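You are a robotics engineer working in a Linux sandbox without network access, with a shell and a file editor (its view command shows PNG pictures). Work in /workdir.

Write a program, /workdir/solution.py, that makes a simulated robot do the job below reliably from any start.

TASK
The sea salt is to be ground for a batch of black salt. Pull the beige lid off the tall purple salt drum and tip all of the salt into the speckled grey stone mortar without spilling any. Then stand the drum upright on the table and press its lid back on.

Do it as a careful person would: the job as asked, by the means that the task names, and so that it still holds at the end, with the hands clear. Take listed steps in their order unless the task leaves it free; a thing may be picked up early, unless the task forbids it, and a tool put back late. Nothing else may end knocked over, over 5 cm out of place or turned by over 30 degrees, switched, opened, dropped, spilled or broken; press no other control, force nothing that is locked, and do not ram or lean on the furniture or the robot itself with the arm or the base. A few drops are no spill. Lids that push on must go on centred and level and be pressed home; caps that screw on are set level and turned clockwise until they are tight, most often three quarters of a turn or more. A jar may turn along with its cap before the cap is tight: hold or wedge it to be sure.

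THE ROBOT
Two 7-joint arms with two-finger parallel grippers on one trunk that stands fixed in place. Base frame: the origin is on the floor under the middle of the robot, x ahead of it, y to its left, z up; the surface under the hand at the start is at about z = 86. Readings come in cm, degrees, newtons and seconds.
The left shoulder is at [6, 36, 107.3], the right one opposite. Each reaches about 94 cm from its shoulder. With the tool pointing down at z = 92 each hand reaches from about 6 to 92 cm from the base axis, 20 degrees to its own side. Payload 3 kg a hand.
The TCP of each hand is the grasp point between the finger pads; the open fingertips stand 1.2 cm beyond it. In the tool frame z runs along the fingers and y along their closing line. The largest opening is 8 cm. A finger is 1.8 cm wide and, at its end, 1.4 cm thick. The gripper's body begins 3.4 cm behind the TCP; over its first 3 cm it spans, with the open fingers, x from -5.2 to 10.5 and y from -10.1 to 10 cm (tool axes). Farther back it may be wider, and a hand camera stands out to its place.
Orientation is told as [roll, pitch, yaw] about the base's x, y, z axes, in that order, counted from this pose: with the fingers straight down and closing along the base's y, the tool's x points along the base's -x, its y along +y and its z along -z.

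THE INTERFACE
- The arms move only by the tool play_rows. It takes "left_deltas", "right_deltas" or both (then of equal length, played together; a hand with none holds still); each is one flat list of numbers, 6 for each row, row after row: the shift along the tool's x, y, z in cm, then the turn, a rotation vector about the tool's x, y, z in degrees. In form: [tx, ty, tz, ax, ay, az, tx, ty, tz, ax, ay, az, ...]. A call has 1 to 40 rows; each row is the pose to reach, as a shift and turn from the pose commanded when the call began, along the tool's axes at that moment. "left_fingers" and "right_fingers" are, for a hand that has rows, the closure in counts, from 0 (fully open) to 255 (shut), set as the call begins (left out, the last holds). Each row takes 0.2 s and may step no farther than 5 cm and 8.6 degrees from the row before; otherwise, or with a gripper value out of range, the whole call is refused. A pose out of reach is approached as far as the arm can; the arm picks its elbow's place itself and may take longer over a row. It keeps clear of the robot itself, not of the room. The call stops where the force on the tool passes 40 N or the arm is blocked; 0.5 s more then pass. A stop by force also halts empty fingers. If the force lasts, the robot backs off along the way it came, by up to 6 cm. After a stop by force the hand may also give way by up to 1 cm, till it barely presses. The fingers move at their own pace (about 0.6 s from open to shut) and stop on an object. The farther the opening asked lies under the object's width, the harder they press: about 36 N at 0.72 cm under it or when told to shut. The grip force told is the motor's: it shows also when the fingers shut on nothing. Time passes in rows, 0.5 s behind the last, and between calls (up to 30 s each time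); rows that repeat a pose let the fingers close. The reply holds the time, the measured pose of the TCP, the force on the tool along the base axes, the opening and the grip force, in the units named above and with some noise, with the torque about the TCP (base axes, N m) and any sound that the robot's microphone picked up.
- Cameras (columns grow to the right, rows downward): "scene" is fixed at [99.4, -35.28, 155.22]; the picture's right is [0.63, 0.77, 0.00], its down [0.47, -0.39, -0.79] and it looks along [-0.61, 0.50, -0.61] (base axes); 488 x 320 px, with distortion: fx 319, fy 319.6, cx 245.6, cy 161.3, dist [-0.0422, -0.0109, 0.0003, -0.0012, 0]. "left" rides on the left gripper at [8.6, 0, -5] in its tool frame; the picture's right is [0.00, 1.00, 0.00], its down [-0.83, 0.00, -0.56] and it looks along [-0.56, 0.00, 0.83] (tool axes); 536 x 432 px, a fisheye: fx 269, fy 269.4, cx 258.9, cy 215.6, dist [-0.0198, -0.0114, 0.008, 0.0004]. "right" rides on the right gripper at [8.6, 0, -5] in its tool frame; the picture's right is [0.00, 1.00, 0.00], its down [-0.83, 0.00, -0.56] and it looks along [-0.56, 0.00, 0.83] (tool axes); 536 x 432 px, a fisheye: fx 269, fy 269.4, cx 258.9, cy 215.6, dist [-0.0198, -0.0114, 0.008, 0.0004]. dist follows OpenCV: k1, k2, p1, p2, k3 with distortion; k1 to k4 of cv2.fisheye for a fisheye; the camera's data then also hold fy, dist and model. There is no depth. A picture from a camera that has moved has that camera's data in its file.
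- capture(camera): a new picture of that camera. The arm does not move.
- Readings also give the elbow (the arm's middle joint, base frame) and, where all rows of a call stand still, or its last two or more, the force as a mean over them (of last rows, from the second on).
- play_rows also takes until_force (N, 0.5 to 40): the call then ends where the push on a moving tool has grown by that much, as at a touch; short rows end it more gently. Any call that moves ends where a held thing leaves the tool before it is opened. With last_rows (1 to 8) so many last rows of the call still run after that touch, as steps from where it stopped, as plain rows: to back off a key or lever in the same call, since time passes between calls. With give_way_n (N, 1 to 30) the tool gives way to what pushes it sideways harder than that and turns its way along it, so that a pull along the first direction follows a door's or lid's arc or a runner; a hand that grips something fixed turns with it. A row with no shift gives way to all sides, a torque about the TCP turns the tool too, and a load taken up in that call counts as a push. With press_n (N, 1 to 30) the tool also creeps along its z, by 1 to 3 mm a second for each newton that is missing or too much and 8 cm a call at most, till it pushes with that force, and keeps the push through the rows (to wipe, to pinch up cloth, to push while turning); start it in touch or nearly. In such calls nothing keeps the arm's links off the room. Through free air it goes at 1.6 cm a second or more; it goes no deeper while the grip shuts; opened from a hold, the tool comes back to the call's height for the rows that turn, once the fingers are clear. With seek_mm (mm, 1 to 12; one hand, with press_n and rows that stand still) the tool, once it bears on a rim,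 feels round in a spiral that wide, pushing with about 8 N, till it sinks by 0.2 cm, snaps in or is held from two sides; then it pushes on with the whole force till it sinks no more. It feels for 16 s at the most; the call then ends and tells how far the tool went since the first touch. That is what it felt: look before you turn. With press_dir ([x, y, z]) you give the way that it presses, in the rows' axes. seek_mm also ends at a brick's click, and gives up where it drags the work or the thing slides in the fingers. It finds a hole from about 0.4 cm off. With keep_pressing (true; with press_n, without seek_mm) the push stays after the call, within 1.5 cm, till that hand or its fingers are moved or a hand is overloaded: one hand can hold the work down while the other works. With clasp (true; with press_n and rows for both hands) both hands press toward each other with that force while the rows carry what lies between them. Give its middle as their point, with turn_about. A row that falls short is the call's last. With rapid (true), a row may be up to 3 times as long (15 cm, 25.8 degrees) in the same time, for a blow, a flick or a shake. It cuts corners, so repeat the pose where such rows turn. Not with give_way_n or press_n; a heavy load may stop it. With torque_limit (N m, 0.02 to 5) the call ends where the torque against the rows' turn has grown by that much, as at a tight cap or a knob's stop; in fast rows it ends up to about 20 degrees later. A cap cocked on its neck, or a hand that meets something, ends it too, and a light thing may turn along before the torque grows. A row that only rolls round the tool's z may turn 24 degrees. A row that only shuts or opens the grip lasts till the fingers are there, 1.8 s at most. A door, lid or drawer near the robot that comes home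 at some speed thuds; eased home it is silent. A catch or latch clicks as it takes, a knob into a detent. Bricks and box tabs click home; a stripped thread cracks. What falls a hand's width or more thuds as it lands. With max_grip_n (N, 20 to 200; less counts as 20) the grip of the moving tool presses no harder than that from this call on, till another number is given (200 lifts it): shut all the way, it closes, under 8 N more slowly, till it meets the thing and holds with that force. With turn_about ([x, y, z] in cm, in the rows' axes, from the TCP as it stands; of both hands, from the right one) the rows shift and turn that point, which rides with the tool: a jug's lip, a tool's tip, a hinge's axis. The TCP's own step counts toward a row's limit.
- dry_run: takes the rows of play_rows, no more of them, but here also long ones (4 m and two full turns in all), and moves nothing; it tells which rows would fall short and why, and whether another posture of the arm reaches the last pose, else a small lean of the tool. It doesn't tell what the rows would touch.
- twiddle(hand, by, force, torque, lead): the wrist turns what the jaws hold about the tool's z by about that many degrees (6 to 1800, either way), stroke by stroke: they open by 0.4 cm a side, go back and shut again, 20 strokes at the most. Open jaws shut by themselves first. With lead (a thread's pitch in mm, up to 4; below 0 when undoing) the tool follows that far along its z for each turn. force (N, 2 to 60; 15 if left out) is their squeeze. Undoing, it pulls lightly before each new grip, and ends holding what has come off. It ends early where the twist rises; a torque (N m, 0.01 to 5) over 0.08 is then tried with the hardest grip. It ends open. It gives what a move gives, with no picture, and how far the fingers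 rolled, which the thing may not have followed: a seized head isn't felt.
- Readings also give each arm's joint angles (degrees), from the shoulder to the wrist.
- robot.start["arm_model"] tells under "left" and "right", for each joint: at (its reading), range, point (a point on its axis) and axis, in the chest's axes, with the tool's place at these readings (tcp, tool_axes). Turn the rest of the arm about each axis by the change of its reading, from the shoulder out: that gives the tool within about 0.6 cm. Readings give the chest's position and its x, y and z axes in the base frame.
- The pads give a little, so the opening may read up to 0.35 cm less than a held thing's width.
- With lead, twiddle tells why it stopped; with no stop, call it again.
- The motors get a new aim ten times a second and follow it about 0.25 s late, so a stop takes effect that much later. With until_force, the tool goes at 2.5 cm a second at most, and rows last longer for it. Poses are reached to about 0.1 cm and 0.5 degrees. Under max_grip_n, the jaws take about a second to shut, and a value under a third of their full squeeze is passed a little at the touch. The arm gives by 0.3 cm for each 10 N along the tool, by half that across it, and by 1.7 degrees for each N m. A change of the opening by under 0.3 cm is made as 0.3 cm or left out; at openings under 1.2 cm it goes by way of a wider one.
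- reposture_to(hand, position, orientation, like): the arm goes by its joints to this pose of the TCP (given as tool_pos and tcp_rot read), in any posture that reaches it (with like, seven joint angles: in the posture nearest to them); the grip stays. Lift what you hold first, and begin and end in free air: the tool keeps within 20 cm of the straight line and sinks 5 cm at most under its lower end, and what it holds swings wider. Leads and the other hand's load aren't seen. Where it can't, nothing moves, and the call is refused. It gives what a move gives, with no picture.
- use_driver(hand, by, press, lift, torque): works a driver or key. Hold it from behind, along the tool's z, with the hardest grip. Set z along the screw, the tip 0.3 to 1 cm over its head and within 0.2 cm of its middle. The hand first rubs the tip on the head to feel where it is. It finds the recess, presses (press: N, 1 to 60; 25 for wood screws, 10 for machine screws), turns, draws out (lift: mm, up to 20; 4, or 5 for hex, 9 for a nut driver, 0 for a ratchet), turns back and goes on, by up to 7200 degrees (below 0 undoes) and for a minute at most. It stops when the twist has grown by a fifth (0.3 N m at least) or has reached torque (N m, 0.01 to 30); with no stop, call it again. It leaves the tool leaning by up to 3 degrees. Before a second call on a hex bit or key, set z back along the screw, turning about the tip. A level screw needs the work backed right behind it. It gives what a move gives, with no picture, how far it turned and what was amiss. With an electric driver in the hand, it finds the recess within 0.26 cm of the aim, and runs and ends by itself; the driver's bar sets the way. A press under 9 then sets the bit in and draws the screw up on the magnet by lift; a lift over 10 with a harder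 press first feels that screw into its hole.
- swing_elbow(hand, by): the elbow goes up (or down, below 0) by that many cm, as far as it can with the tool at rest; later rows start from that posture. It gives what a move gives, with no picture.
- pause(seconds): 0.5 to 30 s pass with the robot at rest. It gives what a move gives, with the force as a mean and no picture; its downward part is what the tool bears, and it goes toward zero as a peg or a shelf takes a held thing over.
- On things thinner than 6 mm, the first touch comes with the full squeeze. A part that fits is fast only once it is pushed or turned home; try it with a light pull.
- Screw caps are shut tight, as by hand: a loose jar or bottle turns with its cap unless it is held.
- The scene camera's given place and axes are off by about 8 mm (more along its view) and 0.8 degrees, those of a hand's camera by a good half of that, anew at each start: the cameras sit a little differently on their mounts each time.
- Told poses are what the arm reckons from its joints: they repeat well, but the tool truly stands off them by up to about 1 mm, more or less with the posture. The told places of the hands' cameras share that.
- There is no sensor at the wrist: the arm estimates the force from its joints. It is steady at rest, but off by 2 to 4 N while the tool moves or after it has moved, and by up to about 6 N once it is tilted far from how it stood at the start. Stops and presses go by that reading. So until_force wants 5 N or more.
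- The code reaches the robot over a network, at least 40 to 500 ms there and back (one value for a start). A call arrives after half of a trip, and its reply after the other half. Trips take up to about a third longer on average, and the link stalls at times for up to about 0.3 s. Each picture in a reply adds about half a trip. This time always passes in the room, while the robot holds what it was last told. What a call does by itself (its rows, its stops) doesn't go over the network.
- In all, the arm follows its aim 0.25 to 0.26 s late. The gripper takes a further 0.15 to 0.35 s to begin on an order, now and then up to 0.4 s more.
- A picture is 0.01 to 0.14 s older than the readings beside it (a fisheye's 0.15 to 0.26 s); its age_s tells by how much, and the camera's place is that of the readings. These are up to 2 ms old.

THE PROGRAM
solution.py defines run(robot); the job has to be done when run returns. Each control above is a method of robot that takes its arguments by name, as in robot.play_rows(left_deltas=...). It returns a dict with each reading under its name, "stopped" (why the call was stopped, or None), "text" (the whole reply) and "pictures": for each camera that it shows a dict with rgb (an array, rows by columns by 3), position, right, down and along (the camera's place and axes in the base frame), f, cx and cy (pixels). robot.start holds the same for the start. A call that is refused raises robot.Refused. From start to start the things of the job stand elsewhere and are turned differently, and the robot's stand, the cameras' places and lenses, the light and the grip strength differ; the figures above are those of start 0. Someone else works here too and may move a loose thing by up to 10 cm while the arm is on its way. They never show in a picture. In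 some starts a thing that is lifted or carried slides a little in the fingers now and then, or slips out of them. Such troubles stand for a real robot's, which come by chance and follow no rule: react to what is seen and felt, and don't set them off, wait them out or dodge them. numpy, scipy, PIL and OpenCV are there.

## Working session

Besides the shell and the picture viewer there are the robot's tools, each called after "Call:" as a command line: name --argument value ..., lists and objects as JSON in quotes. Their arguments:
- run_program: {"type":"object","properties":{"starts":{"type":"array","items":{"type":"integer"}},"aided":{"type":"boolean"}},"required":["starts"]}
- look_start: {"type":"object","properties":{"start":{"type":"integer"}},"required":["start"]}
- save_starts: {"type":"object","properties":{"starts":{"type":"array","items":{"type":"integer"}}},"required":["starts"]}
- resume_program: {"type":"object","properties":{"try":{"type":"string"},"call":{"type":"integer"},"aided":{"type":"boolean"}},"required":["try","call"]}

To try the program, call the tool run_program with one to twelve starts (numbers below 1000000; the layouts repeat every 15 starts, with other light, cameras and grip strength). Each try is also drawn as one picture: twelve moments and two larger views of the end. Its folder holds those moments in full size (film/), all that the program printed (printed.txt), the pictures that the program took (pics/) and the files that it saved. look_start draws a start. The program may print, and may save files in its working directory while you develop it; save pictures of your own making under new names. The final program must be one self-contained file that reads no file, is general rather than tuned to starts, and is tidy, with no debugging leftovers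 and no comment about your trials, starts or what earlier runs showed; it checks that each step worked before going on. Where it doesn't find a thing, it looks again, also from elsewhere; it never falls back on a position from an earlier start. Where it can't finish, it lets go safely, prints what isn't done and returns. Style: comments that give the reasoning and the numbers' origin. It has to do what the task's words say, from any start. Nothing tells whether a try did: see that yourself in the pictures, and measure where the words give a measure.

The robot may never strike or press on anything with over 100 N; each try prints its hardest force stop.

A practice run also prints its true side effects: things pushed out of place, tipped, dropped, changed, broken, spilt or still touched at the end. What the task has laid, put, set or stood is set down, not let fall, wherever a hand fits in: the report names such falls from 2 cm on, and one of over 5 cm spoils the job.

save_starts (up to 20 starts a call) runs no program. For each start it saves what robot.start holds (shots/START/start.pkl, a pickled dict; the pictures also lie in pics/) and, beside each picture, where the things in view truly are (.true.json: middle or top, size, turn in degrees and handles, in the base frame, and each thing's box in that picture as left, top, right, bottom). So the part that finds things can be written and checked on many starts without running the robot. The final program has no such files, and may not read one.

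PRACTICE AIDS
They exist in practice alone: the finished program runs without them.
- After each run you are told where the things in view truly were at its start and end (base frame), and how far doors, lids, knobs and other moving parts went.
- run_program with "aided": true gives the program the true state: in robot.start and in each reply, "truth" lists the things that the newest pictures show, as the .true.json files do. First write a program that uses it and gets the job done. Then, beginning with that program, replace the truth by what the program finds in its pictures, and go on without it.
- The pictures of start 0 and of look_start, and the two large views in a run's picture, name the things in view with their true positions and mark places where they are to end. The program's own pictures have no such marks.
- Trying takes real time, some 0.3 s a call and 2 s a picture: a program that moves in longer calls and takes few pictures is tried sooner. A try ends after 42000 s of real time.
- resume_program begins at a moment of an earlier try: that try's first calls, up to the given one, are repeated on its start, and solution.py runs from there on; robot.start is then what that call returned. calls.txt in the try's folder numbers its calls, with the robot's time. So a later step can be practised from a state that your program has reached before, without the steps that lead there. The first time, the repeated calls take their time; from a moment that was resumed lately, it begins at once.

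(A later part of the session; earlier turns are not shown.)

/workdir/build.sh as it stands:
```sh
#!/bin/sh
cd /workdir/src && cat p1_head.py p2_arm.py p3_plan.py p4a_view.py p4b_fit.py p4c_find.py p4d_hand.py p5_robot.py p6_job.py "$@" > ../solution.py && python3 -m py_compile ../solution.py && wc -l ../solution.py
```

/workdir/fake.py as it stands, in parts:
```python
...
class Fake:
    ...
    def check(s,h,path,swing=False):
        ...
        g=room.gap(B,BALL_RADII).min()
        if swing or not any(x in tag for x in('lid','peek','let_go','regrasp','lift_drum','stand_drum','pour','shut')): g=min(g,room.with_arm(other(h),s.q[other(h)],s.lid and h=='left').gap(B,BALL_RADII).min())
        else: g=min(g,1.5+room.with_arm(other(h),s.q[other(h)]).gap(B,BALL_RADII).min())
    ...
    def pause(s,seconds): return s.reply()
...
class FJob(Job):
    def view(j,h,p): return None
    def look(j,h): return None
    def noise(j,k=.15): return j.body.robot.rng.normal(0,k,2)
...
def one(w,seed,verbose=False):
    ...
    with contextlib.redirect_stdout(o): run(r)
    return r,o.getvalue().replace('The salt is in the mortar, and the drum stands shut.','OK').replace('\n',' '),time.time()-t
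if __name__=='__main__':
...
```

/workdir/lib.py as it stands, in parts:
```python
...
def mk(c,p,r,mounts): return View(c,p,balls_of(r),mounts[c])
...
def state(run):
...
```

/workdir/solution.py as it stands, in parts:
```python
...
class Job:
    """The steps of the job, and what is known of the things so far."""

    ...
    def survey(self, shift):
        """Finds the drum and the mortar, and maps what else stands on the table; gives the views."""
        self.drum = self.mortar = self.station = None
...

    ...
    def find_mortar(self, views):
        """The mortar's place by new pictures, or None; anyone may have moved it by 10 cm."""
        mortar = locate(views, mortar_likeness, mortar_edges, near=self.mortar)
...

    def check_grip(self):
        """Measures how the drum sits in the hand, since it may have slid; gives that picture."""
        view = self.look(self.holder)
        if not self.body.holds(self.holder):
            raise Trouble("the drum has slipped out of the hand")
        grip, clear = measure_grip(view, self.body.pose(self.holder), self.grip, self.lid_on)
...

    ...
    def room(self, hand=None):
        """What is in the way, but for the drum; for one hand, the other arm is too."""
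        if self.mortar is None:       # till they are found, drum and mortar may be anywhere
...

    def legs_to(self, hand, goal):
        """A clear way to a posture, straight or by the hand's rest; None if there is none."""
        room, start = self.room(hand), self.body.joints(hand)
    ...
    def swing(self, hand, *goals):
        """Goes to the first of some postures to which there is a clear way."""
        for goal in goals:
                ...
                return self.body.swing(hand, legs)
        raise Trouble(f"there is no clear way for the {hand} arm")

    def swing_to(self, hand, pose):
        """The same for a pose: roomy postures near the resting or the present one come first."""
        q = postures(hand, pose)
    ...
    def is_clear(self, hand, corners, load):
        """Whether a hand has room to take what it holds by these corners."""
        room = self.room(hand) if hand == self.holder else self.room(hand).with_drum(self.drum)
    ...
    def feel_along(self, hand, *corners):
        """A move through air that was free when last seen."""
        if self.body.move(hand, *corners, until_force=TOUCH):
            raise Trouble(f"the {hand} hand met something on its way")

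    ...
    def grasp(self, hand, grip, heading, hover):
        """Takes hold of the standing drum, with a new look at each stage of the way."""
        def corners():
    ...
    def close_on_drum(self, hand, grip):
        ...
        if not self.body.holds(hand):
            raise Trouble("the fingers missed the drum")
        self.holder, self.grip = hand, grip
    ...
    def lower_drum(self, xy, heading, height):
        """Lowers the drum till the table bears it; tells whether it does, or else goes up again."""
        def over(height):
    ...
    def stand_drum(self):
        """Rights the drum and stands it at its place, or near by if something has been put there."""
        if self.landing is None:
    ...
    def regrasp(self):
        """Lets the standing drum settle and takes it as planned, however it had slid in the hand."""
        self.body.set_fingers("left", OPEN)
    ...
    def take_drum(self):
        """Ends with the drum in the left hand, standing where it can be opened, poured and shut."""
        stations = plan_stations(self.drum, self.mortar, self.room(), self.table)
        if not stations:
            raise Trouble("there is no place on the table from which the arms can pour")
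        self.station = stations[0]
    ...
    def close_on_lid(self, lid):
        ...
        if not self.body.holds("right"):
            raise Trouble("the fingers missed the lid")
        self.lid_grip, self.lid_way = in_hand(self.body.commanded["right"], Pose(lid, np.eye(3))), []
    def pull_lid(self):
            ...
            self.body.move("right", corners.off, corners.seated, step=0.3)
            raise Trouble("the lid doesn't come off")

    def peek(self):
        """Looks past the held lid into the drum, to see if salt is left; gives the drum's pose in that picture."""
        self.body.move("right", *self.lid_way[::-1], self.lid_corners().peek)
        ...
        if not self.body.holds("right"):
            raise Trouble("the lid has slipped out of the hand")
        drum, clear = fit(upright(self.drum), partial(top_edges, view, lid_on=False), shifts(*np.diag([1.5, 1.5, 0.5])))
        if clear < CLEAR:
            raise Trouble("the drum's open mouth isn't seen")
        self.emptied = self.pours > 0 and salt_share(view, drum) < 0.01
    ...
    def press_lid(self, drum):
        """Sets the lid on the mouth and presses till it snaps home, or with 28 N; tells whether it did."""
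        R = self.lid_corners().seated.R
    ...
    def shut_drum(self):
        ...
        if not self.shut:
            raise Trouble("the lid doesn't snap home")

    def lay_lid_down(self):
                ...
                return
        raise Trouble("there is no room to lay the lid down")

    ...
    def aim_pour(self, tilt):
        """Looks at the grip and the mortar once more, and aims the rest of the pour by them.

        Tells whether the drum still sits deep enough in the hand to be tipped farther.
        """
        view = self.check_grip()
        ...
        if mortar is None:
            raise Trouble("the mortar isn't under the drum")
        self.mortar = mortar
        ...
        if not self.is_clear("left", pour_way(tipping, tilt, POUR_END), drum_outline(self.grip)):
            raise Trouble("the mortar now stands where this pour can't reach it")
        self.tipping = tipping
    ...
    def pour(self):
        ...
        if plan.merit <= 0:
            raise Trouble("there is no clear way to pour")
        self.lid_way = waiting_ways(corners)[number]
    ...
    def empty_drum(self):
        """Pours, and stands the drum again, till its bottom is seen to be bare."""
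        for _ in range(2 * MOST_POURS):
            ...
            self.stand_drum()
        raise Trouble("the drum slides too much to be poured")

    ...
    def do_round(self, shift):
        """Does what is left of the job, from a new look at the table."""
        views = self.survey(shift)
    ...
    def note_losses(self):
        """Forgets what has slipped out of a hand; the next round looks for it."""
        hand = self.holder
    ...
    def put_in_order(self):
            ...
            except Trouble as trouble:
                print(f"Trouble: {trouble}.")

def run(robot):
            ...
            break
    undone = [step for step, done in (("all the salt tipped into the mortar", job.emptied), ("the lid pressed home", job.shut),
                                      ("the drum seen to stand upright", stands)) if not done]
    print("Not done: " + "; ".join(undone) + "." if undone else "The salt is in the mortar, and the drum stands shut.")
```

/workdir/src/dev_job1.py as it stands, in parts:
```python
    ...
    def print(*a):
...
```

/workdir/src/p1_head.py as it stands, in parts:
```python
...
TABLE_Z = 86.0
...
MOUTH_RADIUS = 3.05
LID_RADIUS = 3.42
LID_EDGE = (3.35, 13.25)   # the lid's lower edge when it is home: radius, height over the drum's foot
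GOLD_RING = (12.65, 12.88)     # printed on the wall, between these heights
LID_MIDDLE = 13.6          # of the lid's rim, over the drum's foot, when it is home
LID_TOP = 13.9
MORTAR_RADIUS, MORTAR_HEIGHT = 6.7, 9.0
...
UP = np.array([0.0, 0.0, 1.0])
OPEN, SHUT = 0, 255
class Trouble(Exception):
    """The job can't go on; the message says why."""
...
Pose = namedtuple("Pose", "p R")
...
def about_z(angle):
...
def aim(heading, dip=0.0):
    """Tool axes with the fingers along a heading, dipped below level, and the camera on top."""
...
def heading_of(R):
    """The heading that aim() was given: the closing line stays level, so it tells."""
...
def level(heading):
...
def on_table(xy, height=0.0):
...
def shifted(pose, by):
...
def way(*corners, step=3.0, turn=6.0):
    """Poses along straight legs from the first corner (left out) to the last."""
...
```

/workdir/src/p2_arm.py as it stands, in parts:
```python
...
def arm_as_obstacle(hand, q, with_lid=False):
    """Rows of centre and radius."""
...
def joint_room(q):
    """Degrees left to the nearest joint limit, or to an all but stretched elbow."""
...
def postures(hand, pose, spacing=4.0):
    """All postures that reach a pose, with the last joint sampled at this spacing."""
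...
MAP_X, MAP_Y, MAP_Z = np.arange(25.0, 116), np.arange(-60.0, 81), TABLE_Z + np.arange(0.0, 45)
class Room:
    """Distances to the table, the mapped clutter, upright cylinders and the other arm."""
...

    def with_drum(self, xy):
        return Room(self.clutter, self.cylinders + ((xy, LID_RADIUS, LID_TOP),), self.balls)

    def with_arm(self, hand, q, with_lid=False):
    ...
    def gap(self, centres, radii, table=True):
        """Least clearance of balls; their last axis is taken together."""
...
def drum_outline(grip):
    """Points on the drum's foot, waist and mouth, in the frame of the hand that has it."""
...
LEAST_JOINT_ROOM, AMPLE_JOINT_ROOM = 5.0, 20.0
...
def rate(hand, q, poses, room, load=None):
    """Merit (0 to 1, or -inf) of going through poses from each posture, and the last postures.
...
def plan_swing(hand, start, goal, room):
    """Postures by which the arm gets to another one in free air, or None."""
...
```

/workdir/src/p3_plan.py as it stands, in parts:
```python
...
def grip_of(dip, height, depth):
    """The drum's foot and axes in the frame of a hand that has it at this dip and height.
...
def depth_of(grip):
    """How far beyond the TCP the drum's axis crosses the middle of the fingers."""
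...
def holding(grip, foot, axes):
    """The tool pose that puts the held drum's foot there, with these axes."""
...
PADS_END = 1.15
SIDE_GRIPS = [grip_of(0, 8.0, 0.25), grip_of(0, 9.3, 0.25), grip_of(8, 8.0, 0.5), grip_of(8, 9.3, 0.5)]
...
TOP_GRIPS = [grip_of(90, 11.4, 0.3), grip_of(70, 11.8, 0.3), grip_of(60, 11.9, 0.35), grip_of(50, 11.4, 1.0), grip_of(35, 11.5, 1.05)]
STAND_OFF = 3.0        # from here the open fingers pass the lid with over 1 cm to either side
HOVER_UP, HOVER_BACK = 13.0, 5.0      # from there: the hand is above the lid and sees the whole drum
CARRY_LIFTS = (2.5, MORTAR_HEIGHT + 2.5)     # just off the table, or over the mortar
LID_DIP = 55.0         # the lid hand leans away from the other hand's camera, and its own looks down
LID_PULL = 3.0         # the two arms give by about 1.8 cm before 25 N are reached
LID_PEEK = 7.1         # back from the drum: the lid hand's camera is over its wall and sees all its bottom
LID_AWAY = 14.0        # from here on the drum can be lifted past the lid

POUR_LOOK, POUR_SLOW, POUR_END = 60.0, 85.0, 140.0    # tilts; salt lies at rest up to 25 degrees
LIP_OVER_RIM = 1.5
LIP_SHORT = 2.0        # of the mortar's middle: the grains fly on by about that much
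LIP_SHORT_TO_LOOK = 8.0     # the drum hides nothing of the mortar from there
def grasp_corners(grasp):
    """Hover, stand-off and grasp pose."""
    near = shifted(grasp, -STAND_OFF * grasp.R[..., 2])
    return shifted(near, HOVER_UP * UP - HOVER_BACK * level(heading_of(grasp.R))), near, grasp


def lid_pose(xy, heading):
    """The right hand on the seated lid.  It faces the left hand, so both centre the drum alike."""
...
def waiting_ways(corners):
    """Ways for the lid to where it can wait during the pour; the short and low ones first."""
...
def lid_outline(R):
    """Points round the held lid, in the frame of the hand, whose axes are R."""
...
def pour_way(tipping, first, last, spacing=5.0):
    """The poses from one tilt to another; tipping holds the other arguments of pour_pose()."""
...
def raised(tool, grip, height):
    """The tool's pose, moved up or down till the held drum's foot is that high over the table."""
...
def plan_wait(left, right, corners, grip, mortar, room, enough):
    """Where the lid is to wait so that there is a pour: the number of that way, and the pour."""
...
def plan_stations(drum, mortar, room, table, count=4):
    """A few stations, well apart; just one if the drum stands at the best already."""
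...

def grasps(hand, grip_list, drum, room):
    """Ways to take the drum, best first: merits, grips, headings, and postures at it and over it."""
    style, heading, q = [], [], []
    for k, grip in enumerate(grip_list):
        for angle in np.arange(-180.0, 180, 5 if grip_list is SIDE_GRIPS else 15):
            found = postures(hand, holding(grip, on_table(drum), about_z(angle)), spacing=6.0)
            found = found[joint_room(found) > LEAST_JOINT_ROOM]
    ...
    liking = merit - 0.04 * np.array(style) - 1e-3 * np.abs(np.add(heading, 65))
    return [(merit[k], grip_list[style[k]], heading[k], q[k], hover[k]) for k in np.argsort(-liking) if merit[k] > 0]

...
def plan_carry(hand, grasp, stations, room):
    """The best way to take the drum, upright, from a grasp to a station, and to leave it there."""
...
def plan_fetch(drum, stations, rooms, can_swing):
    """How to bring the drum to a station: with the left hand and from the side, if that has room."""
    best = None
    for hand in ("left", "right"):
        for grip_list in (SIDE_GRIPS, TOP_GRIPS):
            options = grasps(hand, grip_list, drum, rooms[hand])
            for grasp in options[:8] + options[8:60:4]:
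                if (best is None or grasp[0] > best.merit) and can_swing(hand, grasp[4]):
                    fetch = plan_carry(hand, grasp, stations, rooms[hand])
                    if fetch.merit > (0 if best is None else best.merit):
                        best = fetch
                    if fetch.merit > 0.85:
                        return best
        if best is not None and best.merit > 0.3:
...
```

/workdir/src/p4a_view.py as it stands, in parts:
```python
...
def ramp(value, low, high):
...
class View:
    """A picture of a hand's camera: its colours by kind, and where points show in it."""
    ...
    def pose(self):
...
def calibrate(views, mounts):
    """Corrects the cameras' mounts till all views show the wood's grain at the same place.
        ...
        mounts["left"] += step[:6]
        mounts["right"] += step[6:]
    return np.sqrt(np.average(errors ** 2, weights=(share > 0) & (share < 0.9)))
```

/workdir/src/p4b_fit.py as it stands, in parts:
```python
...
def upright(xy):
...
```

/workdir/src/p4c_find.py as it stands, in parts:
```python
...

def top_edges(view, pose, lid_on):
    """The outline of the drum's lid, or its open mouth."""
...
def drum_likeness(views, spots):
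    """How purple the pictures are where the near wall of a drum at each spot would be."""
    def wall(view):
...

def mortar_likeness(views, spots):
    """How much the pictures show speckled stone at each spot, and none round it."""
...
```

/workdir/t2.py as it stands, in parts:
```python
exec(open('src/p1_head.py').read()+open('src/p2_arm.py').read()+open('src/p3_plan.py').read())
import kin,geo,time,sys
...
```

```bash
cd /workdir && python3 - <<'E'
import re
def sub(f,a,b,n=1):
    s=open(f).read();assert s.count(a)==n,(f,a,s.count(a));open(f,'w').write(s.replace(a,b))
# --- seeing
sub('src/p4c_find.py','''def mortar_likeness(views, spots):''','''def lid_likeness(views, spots):
    """How much the pictures show a beige disc lying at each spot, and oak round it."""
    beiges = []
    for view in views:
        # The lid has 1.7 to 2.2 times the oak's blue, and still 30 or more less than its own green.
        _, green, blue = np.moveaxis(view.rgb, -1, 0)
        beiges.append(np.float32(ramp(blue / np.median(blue[view.wood > 0.5]), 1.2, 1.6) * ramp(green - blue, 10, 30)))
    disc = np.vstack([radius * level(np.arange(0, 360, 45)) for radius in (1.2, 2.6)]) + LID_THICKNESS * UP
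    round_it = (LID_RADIUS + 1.2) * level(np.arange(0, 360, 30))
    return (share_of(views, beiges, lambda view: spots[..., None, :] + disc)
            - share_of(views, beiges, lambda view: spots[..., None, :] + round_it))


def mortar_likeness(views, spots):''')
sub('src/p4c_find.py','''def top_edges(view, pose, lid_on):''','''def lying_lid_edges(view, pose):
    return lid_edges(view, shifted(pose, LID_THICKNESS / 2 * UP))


def top_edges(view, pose, lid_on):''')
sub('src/p1_head.py','LID_RADIUS = 3.42\n','LID_RADIUS, LID_THICKNESS = 3.42, 0.7\n')
sub('src/p4a_view.py','''        mounts["right"] += step[6:]
    return np.sqrt(np.average(errors ** 2, weights=(share > 0) & (share < 0.9)))
''','''        mounts["right"] += step[6:]
''')
# --- planning
sub('src/p2_arm.py','''    def with_drum(self, xy):
        return Room(self.clutter, self.cylinders + ((xy, LID_RADIUS, LID_TOP),), self.balls)
''','''    def with_cylinder(self, xy, radius, height):
        """A thing whose place isn't known (None) is in the clutter, if it is there at all."""
        return self if xy is None else Room(self.clutter, self.cylinders + ((xy, radius, height),), self.balls)

    def with_drum(self, xy):
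        return self.with_cylinder(xy, LID_RADIUS, LID_TOP)
''')
sub('src/p3_plan.py','''    """Hover, stand-off and grasp pose."""
    near = shifted(grasp, -STAND_OFF * grasp.R[..., 2])
    return shifted(near, HOVER_UP * UP - HOVER_BACK * level(heading_of(grasp.R))), near, grasp
''','''    """Hover, stand-off and grasp pose.  The last leg is level, so no pad hooks under the lid's edge."""
    back = -level(heading_of(grasp.R))
    near = shifted(grasp, STAND_OFF * back)
    return shifted(near, HOVER_UP * UP + HOVER_BACK * back), near, grasp
''')
sub('src/p3_plan.py','''LID_AWAY = 14.0        # from here on the drum can be lifted past the lid
''','''LID_AWAY = 14.0        # from here on the drum can be lifted past the lid
# At that dip the fingers' lowest corners are 1.5 right under the TCP.  To take a lid off the
# table they go down to 0.12 over it; ways are planned as far as 1 cm over it, and felt from there.
TABLE_PINCH, OVER_TABLE = 1.62, 2.5
''')
sub('src/p3_plan.py','''    """How to bring the drum to a station: with the left hand and from the side, if that has room."""
    best = None
    for hand in ("left", "right"):
        for grip_list in (SIDE_GRIPS, TOP_GRIPS):
            options = grasps(hand, grip_list, drum, rooms[hand])
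            for grasp in options[:8] + options[8:60:4]:
                if (best is None or grasp[0] > best.merit) and can_swing(hand, grasp[4]):
                    fetch = plan_carry(hand, grasp, stations, rooms[hand])
''','''    """How to bring the drum to a station: with the left hand and from the side, if that has room.

    rooms tells for each free hand what is in its way.
    """
    best = None
    for hand, room in rooms.items():
        for grip_list in (SIDE_GRIPS, TOP_GRIPS):
            options = grasps(hand, grip_list, drum, room)
            for grasp in options[:8] + options[8:60:4]:
                if (best is None or grasp.merit > best.merit) and can_swing(hand, grasp.hover):
                    fetch = plan_carry(hand, grasp, stations, room)
''')
sub('src/p3_plan.py','''def grasps(hand, grip_list, drum, room):
    """Ways to take the drum, best first: merits, grips, headings, and postures at it and over it."""
''','''Grasp = namedtuple("Grasp", "merit grip heading posture hover")


def grasps(hand, grip_list, xy, room):
    """Ways to take a round thing off the table, best first, with the postures at it and over it."""
''')
sub('src/p3_plan.py','holding(grip, on_table(drum), about_z(angle))','holding(grip, on_table(xy), about_z(angle))')
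sub('src/p3_plan.py','return [(merit[k], grip_list[style[k]]','return [Grasp(merit[k], grip_list[style[k]]')
E
cat > src/p6_job.py <<'E'
# ---------------------------------------------------------------------------- the job

# Places, headings and dips from which the hands' cameras see the table from four sides.
# Each hand rests at its first, out of the other's way and with the table in view.
LOOKOUTS = {"left": (((64, 24, 124), -65, 55), ((83, 27, 119), -60, 42)),
            "right": (((48, -26, 126), 55, 30), ((62, -10, 126), 90, 55))}
# Each new round of the job looks from somewhat else.
LOOKOUT_SHIFTS = ((0, 0, 0), (4, 6, 2), (-4, -5, -2), (3, -6, 3), (-3, 5, 0), (2, 2, -3))
# Where to try setting a thing down: at its place, then ever farther round it.
SPARE_PLACES = [np.zeros(3)] + [distance * level(angle) for distance in (8, 14, 20) for angle in range(0, 360, 45)]

CLEAR = 0.33       # outlines that are there have a clearness of 0.5 or more, others about 0.2
IN_PLACE = 1.2     # three times the error of a place seen from the lookouts
TOUCH = 10.0       # well over the 2 to 6 N by which the force is told wrongly
SOFT_TOUCH = 6.0   # for setting down; as it may be a false alarm, a picture has to bear it out
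MOST_POURS = 3     # one should do; what is left after three is stuck


def apart(a, b):
    return np.linalg.norm(a[:2] - b[:2])


class Job:
    """The steps of the job, and what is known of the things so far."""

    def __init__(self, robot):
        self.body = Body(robot)
        self.clutter = np.zeros((len(MAP_X), len(MAP_Y), 1)) + MAP_Z - TABLE_Z - TALLEST
        self.table = self.drum = self.mortar = self.station = None
        self.rests = {}                         # the postures at the first lookouts
        self.ways_out = {hand: [] for hand in HANDS}        # by which each hand gets clear of its work
        self.holder = self.grip = None          # the hand that has the drum, and how it sits there
        self.landing = self.tipping = None      # while it is in the air: where it is to stand, and its pour
        self.lid_grip = None                    # how the lid sits in the right hand, while that has it
        self.lid_way = []                       # by which the lid has left the drum
        self.lid_on, self.shut, self.emptied, self.pours = True, True, False, 0
        self.mounts = {hand: np.zeros(6) for hand in HANDS}
        self.table_views, self.first_views = [], [self.view(hand, robot.start["pictures"][hand]) for hand in HANDS]

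    def holds_lid(self, hand="right"):
        return hand == "right" and self.lid_grip is not None

    # ------------------------------------------------------------------------ seeing

    def view(self, hand, picture, at_lid=False):
        """What the arms hide doesn't count; nor what the held lid hides, unless the look is at it or just past it."""
        balls = [arm_as_obstacle(arm, self.body.joints(arm), self.holds_lid(arm) and not at_lid) for arm in HANDS]
        return View(hand, picture, np.vstack(balls), self.mounts[hand])

    def look(self, hand, at_lid=False):
        return self.view(hand, self.body.picture(hand), at_lid)

    def survey(self, shift):
        """Finds the drum and the mortar, and maps what else stands on the table; gives the views."""
        self.drum = self.mortar = self.station = None
        self.clutter = np.minimum(self.clutter, MAP_Z - TABLE_Z - LID_TOP)      # till found, they may be anywhere
        views, self.first_views = self.first_views, []
        for hand, number in (("right", 0), ("left", 1), ("left", 0), ("right", 1)):
            place, heading, dip = LOOKOUTS[hand][number]
            self.swing_to(hand, Pose(np.add(place, shift), aim(heading, dip)))
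            views.append(self.look(hand))
            if number == 0:
                self.rests[hand] = self.body.joints(hand)
        self.swing("right", self.rests["right"])
        self.table_views += views
        calibrate(self.table_views, self.mounts)
        drum = locate(views, drum_likeness, partial(drum_edges, lid_on=self.lid_on))
        mortar, known = locate(views, mortar_likeness, mortar_edges), []
        if drum.likeness > 0.3 and drum.clearness > CLEAR:
            self.drum = drum.xy
            known.append(np.vstack([arc(upright(self.drum), LID_RADIUS, height) for height in (0.0, LID_TOP)]))
        if mortar.likeness > 0.5 and mortar.clearness > 0.55:
            self.mortar = mortar.xy
            known.append(mortar_rings(upright(self.mortar)))
        self.clutter, self.table = map_table(views, known)
        if self.drum is None or self.mortar is None:
            raise Trouble(f"no {'salt drum' if self.drum is None else 'mortar'} is seen standing on the table")
        self.lid_on = self.shut or not self.holds_lid() and has_lid(views, self.drum)
        return views

    def find_again(self, name, xy, edges_of, views):
        """Corrects a thing's place on the table by new pictures."""
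        thing, clear = fit(upright(xy), lambda pose: [edge for view in views for edge in edges_of(view, pose)],
                           shifts((1, 0, 0), (0, 1, 0)))
        if clear < CLEAR or apart(thing.p, xy) > IN_PLACE:
            raise Trouble(f"the {name} isn't where it was")
        return thing.p[:2]

    def find_drum(self, views):
        self.drum = self.find_again("drum", self.drum, partial(drum_edges, lid_on=self.lid_on), views)

    def find_mortar(self, views):
        """The mortar's place by new pictures, or None; anyone may have moved it by 10 cm."""
        mortar = locate(views, mortar_likeness, mortar_edges, near=self.mortar)
        return mortar.xy if mortar.likeness > 0.4 and mortar.clearness > CLEAR else None

    def check_grip(self):
        """Measures how the drum sits in the hand, since it may have slid; gives that picture."""
        view = self.look(self.holder)
        if not self.body.holds(self.holder):
            raise Trouble("the drum has slipped out of the hand")
        grip, clear = measure_grip(view, self.body.pose(self.holder), self.grip, self.lid_on)
        if clear > CLEAR:
            self.grip = grip
        return view

    # ------------------------------------------------------------------------ getting about

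    def room(self, hand=None):
        """What is in the way, but for the drum; for one hand, the other arm is too."""
        room = Room(self.clutter).with_cylinder(self.mortar, MORTAR_RADIUS, MORTAR_HEIGHT)
        return room if hand is None else room.with_arm(other(hand), self.body.joints(other(hand)), self.holds_lid(other(hand)))

    def legs_to(self, hand, goal):
        """A clear way to a posture, straight or by the hand's rest; None if there is none."""
        room, start = self.room(hand).with_drum(self.drum), self.body.joints(hand)
        legs = plan_swing(hand, start, goal, room)
        if legs is None and hand in self.rests:
            halves = plan_swing(hand, start, self.rests[hand], room), plan_swing(hand, self.rests[hand], goal, room)
            legs = None if None in halves else halves[0] + halves[1]
        return legs

    def swing(self, hand, *goals):
        """Goes to the first of some postures to which there is a clear way."""
        for goal in goals:
            legs = self.legs_to(hand, goal)
            if legs is not None:
                return self.body.swing(hand, legs)
        raise Trouble(f"there is no clear way for the {hand} arm")

    def swing_to(self, hand, pose):
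        """The same for a pose: roomy postures near the resting or the present one come first."""
        q = postures(hand, pose)
        near = self.rests.get(hand, self.body.joints(hand))
        cost = np.linalg.norm(q - near, axis=1) + 10 * np.maximum(AMPLE_JOINT_ROOM - joint_room(q), 0)
        self.swing(hand, *q[np.argsort(cost)[:30:3]])

    def is_clear(self, hand, corners, load):
        """Whether a hand has room to take what it holds by these corners."""
        room = self.room(hand) if hand == self.holder else self.room(hand).with_drum(self.drum)
        return rate(hand, self.body.joints(hand)[None], way(self.body.commanded[hand], *corners), room, load)[0][0] > 0

    def feel_along(self, hand, *corners, **steps):
        """A move through air that was free when last seen."""
        if self.body.move(hand, *corners, until_force=TOUCH, **steps):
            raise Trouble(f"the {hand} hand met something on its way")

    def withdraw(self, hand):
        """Takes the hand up and away.  It lets go first, but not of the lid, nor of a drum in the air."""
        corners, self.ways_out[hand] = self.ways_out[hand], []
        if corners:
            if not self.holds_lid(hand):
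                self.body.set_fingers(hand, OPEN)
                self.holder = None if self.holder == hand else self.holder
            self.body.move(hand, *corners)

    # ------------------------------------------------------------------------ the drum

    def grasp(self, hand, grip, heading, hover):
        """Takes hold of the standing drum, with a new look at each stage of the way."""
        def corners():
            return grasp_corners(holding(grip, on_table(self.drum), about_z(heading)))

        self.swing(hand, hover)
        views = [self.look(arm) for arm in HANDS]
        self.find_drum(views)
        mortar = self.find_mortar(views)        # the arm may hide it; then the way down is felt
        if mortar is not None and apart(mortar, self.mortar) > IN_PLACE:
            raise Trouble("the mortar isn't where it was")
        self.ways_out[hand] = [corners()[0]]
        self.feel_along(hand, *corners()[:2])
        self.find_drum([self.look(hand)])
        self.ways_out[hand] = corners()[1::-1]
        self.body.move(hand, *corners()[1:], step=1.0)
        self.close_on_drum(hand, grip)

    def close_on_drum(self, hand, grip):
        self.body.set_fingers(hand, SHUT)
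        if not self.body.holds(hand):
            raise Trouble("the fingers missed the drum")
        self.holder, self.grip = hand, grip

    def lift_drum(self, heading, height):
        self.landing, self.ways_out[self.holder] = (self.drum, heading, height), []
        self.body.move(self.holder, raised(self.body.commanded[self.holder], self.grip, height), step=1.0)
        self.check_grip()

    def lower_drum(self, xy, heading, height):
        """Lowers the drum till the table bears it; tells whether it does, or else goes up again."""
        def over(height):
            return holding(self.grip, on_table(xy, height), about_z(heading))

        hand = self.holder
        self.body.move(hand, over(height), step=2.0)
        self.check_grip()
        self.body.move(hand, over(height), over(min(height, 3.5)), until_force=TOUCH)
        for _ in range(3):        # the drum may slide on the way, and the force told may jump
            touched = self.body.move(hand, over(-1.0), step=0.3, until_force=SOFT_TOUCH)
            self.check_grip()
            foot = held(self.body.pose(hand), self.grip).p
            if touched and foot[2] < TABLE_Z + 0.6:
                self.drum, self.landing = foot[:2], None
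                self.ways_out[hand] = grasp_corners(self.body.commanded[hand])[1::-1]
                return True
        self.body.move(hand, over(height))
        return False

    def stand_drum(self):
        """Rights the drum and stands it at its place, or near by if something has been put there."""
        if self.landing is None:
            return
        hand, (xy, heading, height) = self.holder, self.landing
        if self.tipping is not None:
            tilt = np.degrees(np.arccos(np.clip(held(self.body.commanded[hand], self.tipping[0]).R[2, 2], -1, 1)))
            self.body.move(hand, *pour_way(self.tipping, tilt, 0.0), step=2.0)
            self.tipping = None
        if self.lower_drum(xy, heading, height):
            return
        for spot in on_table(xy) + SPARE_PLACES[1:]:
            corners = [holding(self.grip, spot + lift * UP, about_z(heading)) for lift in (height, 0.0)]
            is_free = inside(self.table, spot) > 6 and self.is_clear(hand, corners, drum_outline(self.grip))
            if is_free and self.lower_drum(spot, heading, height):
                break
        raise Trouble("the drum's place on the table isn't free")

    def regrasp(self):
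        """Lets the standing drum settle and takes it as planned, however it had slid in the hand."""
        self.body.set_fingers("left", OPEN)
        corners = grasp_corners(holding(self.station.grip, on_table(self.drum), about_z(self.station.heading)))
        self.ways_out["left"] = corners[1::-1]
        self.body.move("left", corners[2], step=0.5)
        self.close_on_drum("left", self.station.grip)

    def fetch_drum(self, stations):
        fetch = plan_fetch(self.drum, stations, {hand: self.room(hand) for hand in HANDS if not self.holds_lid(hand)},
                           lambda hand, q: self.legs_to(hand, q) is not None)
        if fetch is None:
            raise Trouble("no hand has room to take the drum")
        self.station = fetch.station
        self.grasp(fetch.hand, fetch.grip, fetch.heading, fetch.hover)
        self.lift_drum(fetch.heading, fetch.lift)
        self.feel_along(fetch.hand, *(holding(self.grip, on_table(xy, fetch.lift), about_z(heading)) for xy, heading
                                      in ((self.drum, fetch.heading), (self.station.xy, fetch.last_heading))))
        self.landing = (self.station.xy, fetch.last_heading, fetch.lift)
        self.stand_drum()
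        self.withdraw(fetch.hand)
        if fetch.hand == "right":
            self.swing("right", self.rests["right"])

    def take_drum(self):
        """Ends with the drum in the left hand, standing where it can be opened, poured and shut."""
        stations = plan_stations(self.drum, self.mortar, self.room(), self.table)
        if not stations:
            raise Trouble("there is no place on the table from which the arms can pour")
        self.station = stations[0]
        if not np.allclose(self.station.xy, self.drum):
            self.fetch_drum(stations)
        self.grasp("left", self.station.grip, self.station.heading, self.station.left)

    # ------------------------------------------------------------------------ the lid

    def lid_corners(self):
        return lid_corners(lid_pose(self.drum, self.station.heading))

    def close_on_lid(self, middle):
        self.body.set_fingers("right", SHUT)
        if not self.body.holds("right"):
            raise Trouble("the fingers missed the lid")
        self.lid_grip = in_hand(self.body.commanded["right"], Pose(middle, np.eye(3)))

    def pull_lid(self):
        corners = self.lid_corners()
        self.ways_out["right"] = [corners.away, corners.high]
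        self.body.move("right", corners.high, corners.away, corners.off)
        self.ways_out["right"] = [corners.off, corners.away, corners.high]
        self.body.move("right", corners.seated, step=1.0)
        self.close_on_lid(on_table(self.drum, LID_MIDDLE))
        self.lid_on = self.shut = False
        self.body.move("right", corners.off, step=0.3)
        # Had the drum come up with its lid, the other hand would hold this move back.
        if self.body.move("right", corners.peek, step=0.5, until_force=TOUCH):
            self.lid_grip, self.lid_on = None, True
            self.body.move("right", corners.off, corners.seated, step=0.3)
            raise Trouble("the lid doesn't come off")

    def take_lid(self):
        """Ends with the lid in the right hand, on the way by which it leaves the held drum."""
        corners = self.lid_corners()
        self.swing("right", self.station.right)
        self.lid_way = [corners.away, corners.high] if self.holds_lid() else []
        if not self.holds_lid():
            self.pull_lid()

    def peek(self):
        """Looks past the held lid into the drum, to see if salt is left; gives the drum's pose in that picture."""
        self.body.move("right", *self.lid_way[::-1], self.lid_corners().peek)
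        self.lid_way = []
        view = self.look("right", at_lid=True)
        if not self.body.holds("right"):
            raise Trouble("the lid has slipped out of the hand")
        drum, clear = fit(upright(self.drum), partial(top_edges, view, lid_on=False), shifts(*np.diag([1.5, 1.5, 0.5])))
        if clear < CLEAR:
            raise Trouble("the drum's open mouth isn't seen")
        self.emptied = self.pours > 0 and salt_share(view, drum) < 0.01
        return drum

    def press_lid(self, drum):
        """Sets the lid on the mouth and presses till it snaps home, or with 28 N; tells whether it did."""
        R = self.lid_corners().seated.R

        def seat(height):       # drum and lid are seen by one camera, so its errors cancel
            return Pose(drum.p + (LID_MIDDLE + height) * UP - R @ self.lid_grip.p, R)

        self.body.move("right", seat(LID_PULL), seat(1.8), step=1.5)
        grip, clear = measure_lid(self.look("right", at_lid=True), self.body.pose("right"), self.lid_grip)
        if clear > CLEAR:         # it may have slid
            self.lid_grip = grip
        self.body.move("right", seat(1.0), step=0.5)
        self.body.heard, unloaded = "", self.body.force("right")[2]
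        for height in np.arange(0.6, -2.0, -0.15):        # each step adds 6 N at most
            self.body.move("right", seat(height), step=0.3)
            if "snap" in self.body.heard or self.body.force("right")[2] - unloaded > 28.0:
                break
        self.body.move("right", seat(0.0), step=0.3)
        return "snap" in self.body.heard

    def shut_drum(self):
        corners = self.lid_corners()
        for tries_left in (2, 1, 0):
            self.shut = self.press_lid(self.peek())
            if self.shut or not tries_left:
                break
            self.body.move("right", shifted(self.body.commanded["right"], LID_PULL * UP), step=0.3)
        self.lid_on, self.lid_grip = True, None
        self.ways_out["right"] = [corners.off, corners.away, corners.high]
        if not self.shut:
            raise Trouble("the lid doesn't snap home")

    def pick_up_lid(self, views):
        """Takes up a lid that has fallen on the table."""
        lid = locate(views, lid_likeness, lying_lid_edges)
        if lid.likeness < 0.4:
            raise Trouble("the lid is seen neither on the drum nor on the table")
        options = grasps("right", [grip_of(LID_DIP, OVER_TABLE, 0.0)], lid.xy, self.room("right").with_drum(self.drum))
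        grasp = next((grasp for grasp in options if self.legs_to("right", grasp.hover) is not None), None)
        if grasp is None:
            raise Trouble("the hand has no room to pick up the lid")
        self.swing("right", grasp.hover)
        xy, R = lid.xy, aim(grasp.heading, LID_DIP)
        for stage in (1, 2):
            xy = self.find_again("lid", xy, lying_lid_edges, [self.look("right")])
            corners = grasp_corners(Pose(on_table(xy, OVER_TABLE), R))
            self.ways_out["right"] = corners[stage - 1::-1]
            self.feel_along("right", *corners[stage - 1:stage + 1])
        self.ways_out["right"] = corners[::-1]
        self.feel_along("right", Pose(on_table(xy, TABLE_PINCH), R), step=0.3)
        self.close_on_lid(on_table(xy, LID_THICKNESS / 2))
        self.withdraw("right")
        self.swing("right", self.rests["right"])

    def lay_lid_down(self):
        """Where the job can't be finished, a lid still in the hand goes on a bare spot of the table."""
        if not self.holds_lid():
            return
        now = self.body.commanded["right"]
        R = aim(heading_of(now.R), LID_DIP)
        for spot in now.p + SPARE_PLACES:
            over, low = Pose(spot, R), Pose(on_table(spot, OVER_TABLE), R)
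            if inside(self.table, spot) > 6 and self.is_clear("right", [over, low], lid_outline(R)):
                self.feel_along("right", over, low)
                self.body.move("right", shifted(low, -2.0 * UP), step=0.3, until_force=SOFT_TOUCH)
                self.lid_grip, self.ways_out["right"] = None, [over]
                return
        raise Trouble("there is no room to lay the lid down")

    # ------------------------------------------------------------------------ the salt

    def sits_well(self):
        """Whether the drum is still amid the pads, and held within 2 cm of where it was taken."""
        return depth_of(self.grip) < PADS_END - 0.15 and np.linalg.norm(self.grip.p - self.station.grip.p) < 2.0

    def aim_pour(self, tilt):
        """Looks at the grip and the mortar once more, and aims the rest of the pour by them.

        Tells whether the drum still sits well enough in the hand to be tipped farther.
        """
        view = self.check_grip()
        if not self.sits_well():
            return False
        tool = self.body.pose("left")
        view.depth[outline_mask(view, tool.p + drum_outline(self.grip) @ tool.R.T, 8)] = 0
        mortar = self.find_mortar([view])
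        if mortar is None:
            raise Trouble("the mortar isn't under the drum")
        self.mortar = mortar
        tipping = (self.grip, mortar, *self.tipping[2:])
        if not self.is_clear("left", pour_way(tipping, tilt, POUR_END), drum_outline(self.grip)):
            raise Trouble("the mortar now stands where this pour can't reach it")
        self.tipping = tipping
        return True

    def pour(self):
        """Tips the drum over the mortar; breaks off, before any salt runs, if it has slid too far."""
        corners = self.lid_corners()
        number, plan = plan_wait(self.body.joints("left"), self.body.joints("right"), corners,
                                 self.grip, self.mortar, self.room(), enough=0.6)
        if plan.merit <= 0:
            raise Trouble("there is no clear way to pour")
        self.lid_way = waiting_ways(corners)[number]
        self.body.move("right", *self.lid_way)
        self.lift_drum(self.station.heading, CARRY_LIFTS[1])
        if not self.sits_well():
            return
        self.tipping = (self.grip, self.mortar, plan.heading, plan.skew)
        self.body.move("left", *pour_way(self.tipping, 0.0, POUR_LOOK), step=2.0)
        if not self.aim_pour(POUR_LOOK):
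            return
        self.body.move("left", *pour_way(self.tipping, POUR_LOOK, POUR_SLOW, spacing=2.0), step=1.5)
        if not self.aim_pour(POUR_SLOW):
            return
        # At 5 degrees a second the salt creeps to the lip and doesn't shoot or bounce out.
        self.body.move("left", *pour_way(self.tipping, POUR_SLOW, POUR_END, spacing=1.0), step=1.0)
        self.body.pause(1.5)
        self.pours += 1

    def may_pour(self):
        return not self.emptied and self.pours < MOST_POURS

    def empty_drum(self):
        """Pours, and stands the drum again, till its bottom is seen to be bare."""
        for _ in range(2 * MOST_POURS):
            self.peek()
            if not self.may_pour():
                return
            self.pour()
            self.stand_drum()
            self.regrasp()
        raise Trouble("the drum slides too much to be poured")

    # ------------------------------------------------------------------------ rounds

    def do_round(self, shift):
        """Does what is left of the job, from a new look at the table."""
        views = self.survey(shift)
        if self.may_pour() or not self.shut:
            if not self.lid_on and not self.holds_lid():
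                self.pick_up_lid(views)
            self.take_drum()
            self.take_lid()
            self.empty_drum()
            self.shut_drum()
            self.withdraw("right")
            self.withdraw("left")
        self.find_drum([self.look(hand) for hand in HANDS])

    def take_stock(self):
        """Forgets what has slipped out of a hand; the next round looks for it."""
        hand = self.holder
        if hand is not None and not self.body.holds(hand):
            now = self.body.commanded[hand]
            self.ways_out[hand] = [now] if self.tipping else grasp_corners(now)[1::-1]
            self.holder = self.landing = self.tipping = None
        if self.holds_lid():      # wherever that hand is, it is clear of the drum at twice its height
            now = self.body.commanded["right"]
            self.ways_out["right"] = [shifted(now, max(TABLE_Z + 2 * LID_TOP - now.p[2], 0.0) * UP)]
            self.lid_grip = self.lid_grip if self.body.holds("right") else None

    def put_in_order(self, for_good):
        """After a trouble: stands the drum and takes the hands away; for good, without the lid."""
        steps = [self.stand_drum] * 2 + [partial(self.withdraw, hand) for hand in ("right", "left")]
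        for step in steps + [self.lay_lid_down, partial(self.withdraw, "right")] * for_good:
            try:
                self.take_stock()
                step()
            except Trouble as trouble:
                print(f"Trouble: {trouble}.")


def run(robot):
    job, stands = Job(robot), False
    for shift in LOOKOUT_SHIFTS:
        try:
            job.do_round(shift)
            stands = True
            break
        except Trouble as trouble:
            print(f"Trouble: {trouble}.")
        job.put_in_order(for_good=shift == LOOKOUT_SHIFTS[-1])
        if job.landing is not None:       # the drum can't be set down, and mustn't be dropped
            break
    undone = [step for step, done in (("all the salt tipped into the mortar", job.emptied), ("the lid pressed home", job.shut),
                                      ("the drum seen to stand upright", stands)) if not done]
    print("Not done: " + "; ".join(undone) + "." if undone else "The salt is in the mortar, and the drum stands shut.")
E
sed -i "s/def view(j,h,p): return None/def view(j,h,p,a=0): return None/; s/def look(j,h): return None/def look(j,h,at_lid=0): return None/; s/'let_go'/'withdraw'/" fake.py
cat > c24.py <<'E'
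from lib import *
L,m,views,D,M,room,table=state('runs/013_start45')
S=[(mk(c,p,r,m)) for g,r,t in L[6:] if g.endswith('survey') for c,p in r['pictures'].items()]
for k in range(0,len(S),4):
    t=time.time();print(locate(S[k:k+4],lid_likeness,lying_lid_edges),time.time()-t)
import glob
for run in sorted(glob.glob('runs/013_*'))[:12]:
    L,m,views,D,M,room,table=state(run);print(run,locate(views[2:],lid_likeness,lying_lid_edges),D)
E
python3 c24.py; (OMP_NUM_THREADS=1 python3 fake.py 0 0 >o0 2>&1 & OMP_NUM_THREADS=1 python3 fake.py 1 0 >o1 2>&1; wait; cat o0 o1 | cut -c1-200)
```

```text
Sighting(xy=array([ 50.05, -14.73]), likeness=np.float64(0.8371240874288512), clearness=np.float32(0.7800505)) 0.43914151191711426
Sighting(xy=array([ 50.04, -14.73]), likeness=np.float64(0.8975144561564395), clearness=np.float32(0.7870869)) 0.41961050033569336
Sighting(xy=array([ 50.09, -14.74]), likeness=np.float64(0.935443525403991), clearness=np.float32(0.8223168)) 0.4256398677825928
Sighting(xy=array([ 50.02, -14.73]), likeness=np.float64(0.8157971087065852), clearness=np.float32(0.761087)) 0.41659975051879883
runs/013_start34 Sighting(xy=array([109.54,  78.4 ]), likeness=np.float64(0.4149875335592441), clearness=np.float32(0.5660016)) [94.98  9.76]
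runs/013_start37 Sighting(xy=array([100.15,   9.39]), likeness=np.float64(0.4276441209037854), clearness=np.float32(0.5603384)) [86.49  9.41]
runs/013_start44 Sighting(xy=array([101.11,   8.65]), likeness=np.float64(0.46500953188984234), clearness=np.float32(0.5336171)) [63.51 -1.27]
runs/013_start45 Sighting(xy=array([99.07, 73.36]), likeness=np.float64(0.42584996299138145), clearness=np.float32(0.6030008)) [60.97 11.48]
runs/013_start46 Sighting(xy=array([96.43,  9.  ]), likeness=np.float64(0.5234715375838866), clearness=np.float32(0.5426672)) [69.35 22.14]
runs/013_start47 Sighting(xy=array([96.16,  8.5 ]), likeness=np.float64(0.5391198344875365), clearness=np.float32(0.5510303)) [59.38 -4.29]
runs/013_start48 Sighting(xy=array([96.24,  8.85]), likeness=np.float64(0.5824410081049277), clearness=np.float32(0.506301)) [71.66  0.12]
runs/013_start49 Sighting(xy=array([106.01,   9.37]), likeness=np.float64(0.4525477323121832), clearness=np.float32(0.53714985)) [95.19  9.6 ]
runs/013_start50 Sighting(xy=array([100.78,  14.53]), likeness=np.float64(0.46604953706700586), clearness=np.float32(0.51071024)) [85.76  4.24]
runs/013_start51 Sighting(xy=array([101.37,   8.63]), likeness=np.float64(0.42338345669055144), clearness=np.float32(0.53921205)) [69.3  -3.83]
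runs/013_start52 Sighting(xy=array([101.22,   8.59]), likeness=np.float64(0.5076556272732783), clearness=np.float32(0.5048608)) [86.49  9.59]
runs/013_start8 Sighting(xy=array([106.38,  13.9 ]), likeness=np.float64(0.5100096057024411), clearness=np.float32(0.53091747)) [73.03  6.66]
0 [61. 12.] [57. 28.] 3s OK  26 | 1.5 left:pour | 19 left:pour | 10 left:withdraw
2 [60. -4.] [72. 20.] 2s OK  23 | 1.5 left:pour | 18 right:survey/swing/swing | 8 left:fetch_drum/grasp/feel_along
4 [95. 10.] [81. 35.] 3s OK  29 | 0.4 left:fetch_drum/grasp/close_on_drum/set_fingers | 18 right:survey/swing/swing | 15 left:fetch_drum/feel_along
6 [69. -4.] [70. 19.] 2s OK  27 | 1.5 left:stand_drum/lower_drum | 14 left:grasp | 12 left:fetch_drum/feel_along
8 [73.  7.] [56. 23.] 2s OK  21 | 1.5 left:pour | 18 left:pour | 7 left:withdraw
11 [87. 17.] [59. 24.] 3s OK  24 | 1.5 left:pour | 13 left:grasp | 8 left:withdraw
13 [88. 16.] [61. 21.] 3s OK  28 | 1.5 left:pour | 13 left:grasp | 9 left:withdraw
15 [61. 12.] [57. 28.] 3s OK  27 | 1.5 left:pour | 20 left:pour | 11 left:withdraw
17 [60. -4.] [72. 20.] 3s OK  23 | 1.6 left:pour | 22 left:survey/swing_to/swing/swing | 7 left:fetch_drum/withdraw
19 [95. 10.] [81. 35.] 3s OK  29 | 0.3 left:fetch_drum/feel_along | 18 right:survey/swing/swing | 16 left:fetch_drum/feel_along
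21 [69. -4.] [70. 19.] 2s OK  25 | 1.4 left:pour | 18 left:grasp/feel_along | 10 left:fetch_drum/feel_along
23 [73.  7.] [56. 23.] 2s OK  21 | 1.5 left:pour | 17 left:pour | 7 left:withdraw
27 [84.  2.] [52. 13.] 2s OK  29 | 1.3 left:fetch_drum/feel_along | 18 right:shut_drum/press_lid | 11 left:fetch_drum/feel_along
1 [69. 22.] [60. -0.] 2s OK  21 | 1.5 left:pour | 18 right:shut_drum/press_lid | 15 right:pour
3 [72.  0.] [44.  6.] 2s OK  18 | 1.5 left:pour | 19 left:pour | 7 left:stand_drum
5 [86.  4.] [60. 25.] 4s OK  20 | 1.4 left:pour | 13 left:pour | 9 left:withdraw
7 [86. 10.] [69. 10.] 3s OK  28 | 1.6 left:pour | 17 left:grasp/feel_along | 10 left:fetch_drum/feel_along
10 [ 63. -10.] [72. 18.] 2s OK  24 | 1.6 left:pour | 13 left:grasp | 9 left:withdraw
12 [84.  2.] [52. 13.] 1s OK  20 | 0.3 left:fetch_drum/feel_along | 18 right:shut_drum/press_lid | 8 right:withdraw
14 [63. -1.] [67. 34.] 2s OK  25 | 1.6 left:pour | 21 right:survey/swing_to/swing/swing | 7 left:fetch_drum/withdraw
16 [69. 22.] [60. -0.] 2s OK  21 | 1.5 left:pour | 18 right:peek | 16 right:pour
18 [72.  0.] [44.  6.] 2s OK  19 | 1.4 left:pour | 18 right:survey/swing/swing | 7 left:stand_drum
20 [86.  4.] [60. 25.] 4s OK  18 | 1.4 left:pour | 14 left:grasp | 8 left:withdraw
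22 [86. 10.] [69. 10.] 3s OK  27 | 1.6 left:pour | 17 left:grasp/feel_along | 10 left:fetch_drum/feel_along
24 [67. 11.] [78. 39.] 1s OK  18 | 1.5 left:pour | 16 left:pour | 5 left:stand_drum
29 [63. -1.] [67. 34.] 2s OK  23 | 1.5 left:pour | 17 left:pour | 7 left:withdraw
```

```bash
cd /workdir && python3 - <<'E'
def sub(f,a,b,n=1):
    s=open(f).read();assert s.count(a)==n,(f,a,s.count(a));open(f,'w').write(s.replace(a,b))
sub('src/p6_job.py','''        lid = locate(views, lid_likeness, lying_lid_edges)
        if lid.likeness < 0.4:
''','''        lid = locate(views, lid_likeness, lying_lid_edges, near=self.drum, within=35.0)
        if lid.likeness < 0.6:        # the lid reads 0.8 or more, the palest staves 0.4 to 0.6
''')
E
cat > src/dev_inj.py <<'E'


# ---- development only: mishaps made on purpose, to practise the recovery
_done = set(); _mode = []
def _drop(job, hand):
    job.body.set_fingers(hand, OPEN); job.body.set_fingers(hand, SHUT)
_lift = Job.lift_drum
def lift_drum(self, heading, height):
    if not self.lid_on and 'x' not in _done:
        if _mode[0] == 'lid': _done.add('x'); _drop(self, 'right')
        if _mode[0] == 'drum':
            _done.add('x'); _lift(self, heading, height); _drop(self, 'left'); self.check_grip()
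    _lift(self, heading, height)
Job.lift_drum = lift_drum
_peek = Job.peek
def peek(self):
    if _mode[0] == 'lid0' and 'x' not in _done: _done.add('x'); _drop(self, 'right')
    return _peek(self)
Job.peek = peek
_take = Job.take_drum
def take_drum(self):
    if 'x' not in _done and _mode[0] in ('movedrum', 'movemortar'):
        _done.add('x'); rng = np.random.default_rng(int(self.drum[0] * 1000)); n = _mode[0][4:]
        while True:
            xy = getattr(self, n) + rng.uniform(4, 10) * level(rng.uniform(0, 360))[:2]
            if apart(xy, self.mortar if n == 'drum' else self.drum) > 12 and Room(self.clutter).gap(on_table(xy, 3)[None], 3.3 if n == 'drum' else 6.7, table=False) > 1: break
        print(n, getattr(self, n), 'believed at', xy); setattr(self, n, xy)
    _take(self)
Job.take_drum = take_drum
_run2 = run
def run(robot):
    _mode.append(MODES[int(round(robot.start['left_tool_pos'][0] * 100)) % len(MODES)]); print('mode', _mode[0]); _run2(robot)
MODES = ('lid', 'drum', 'lid0')
E
./build.sh dev_log.py dev_inj.py
```

```text
1698 ../solution.py
```

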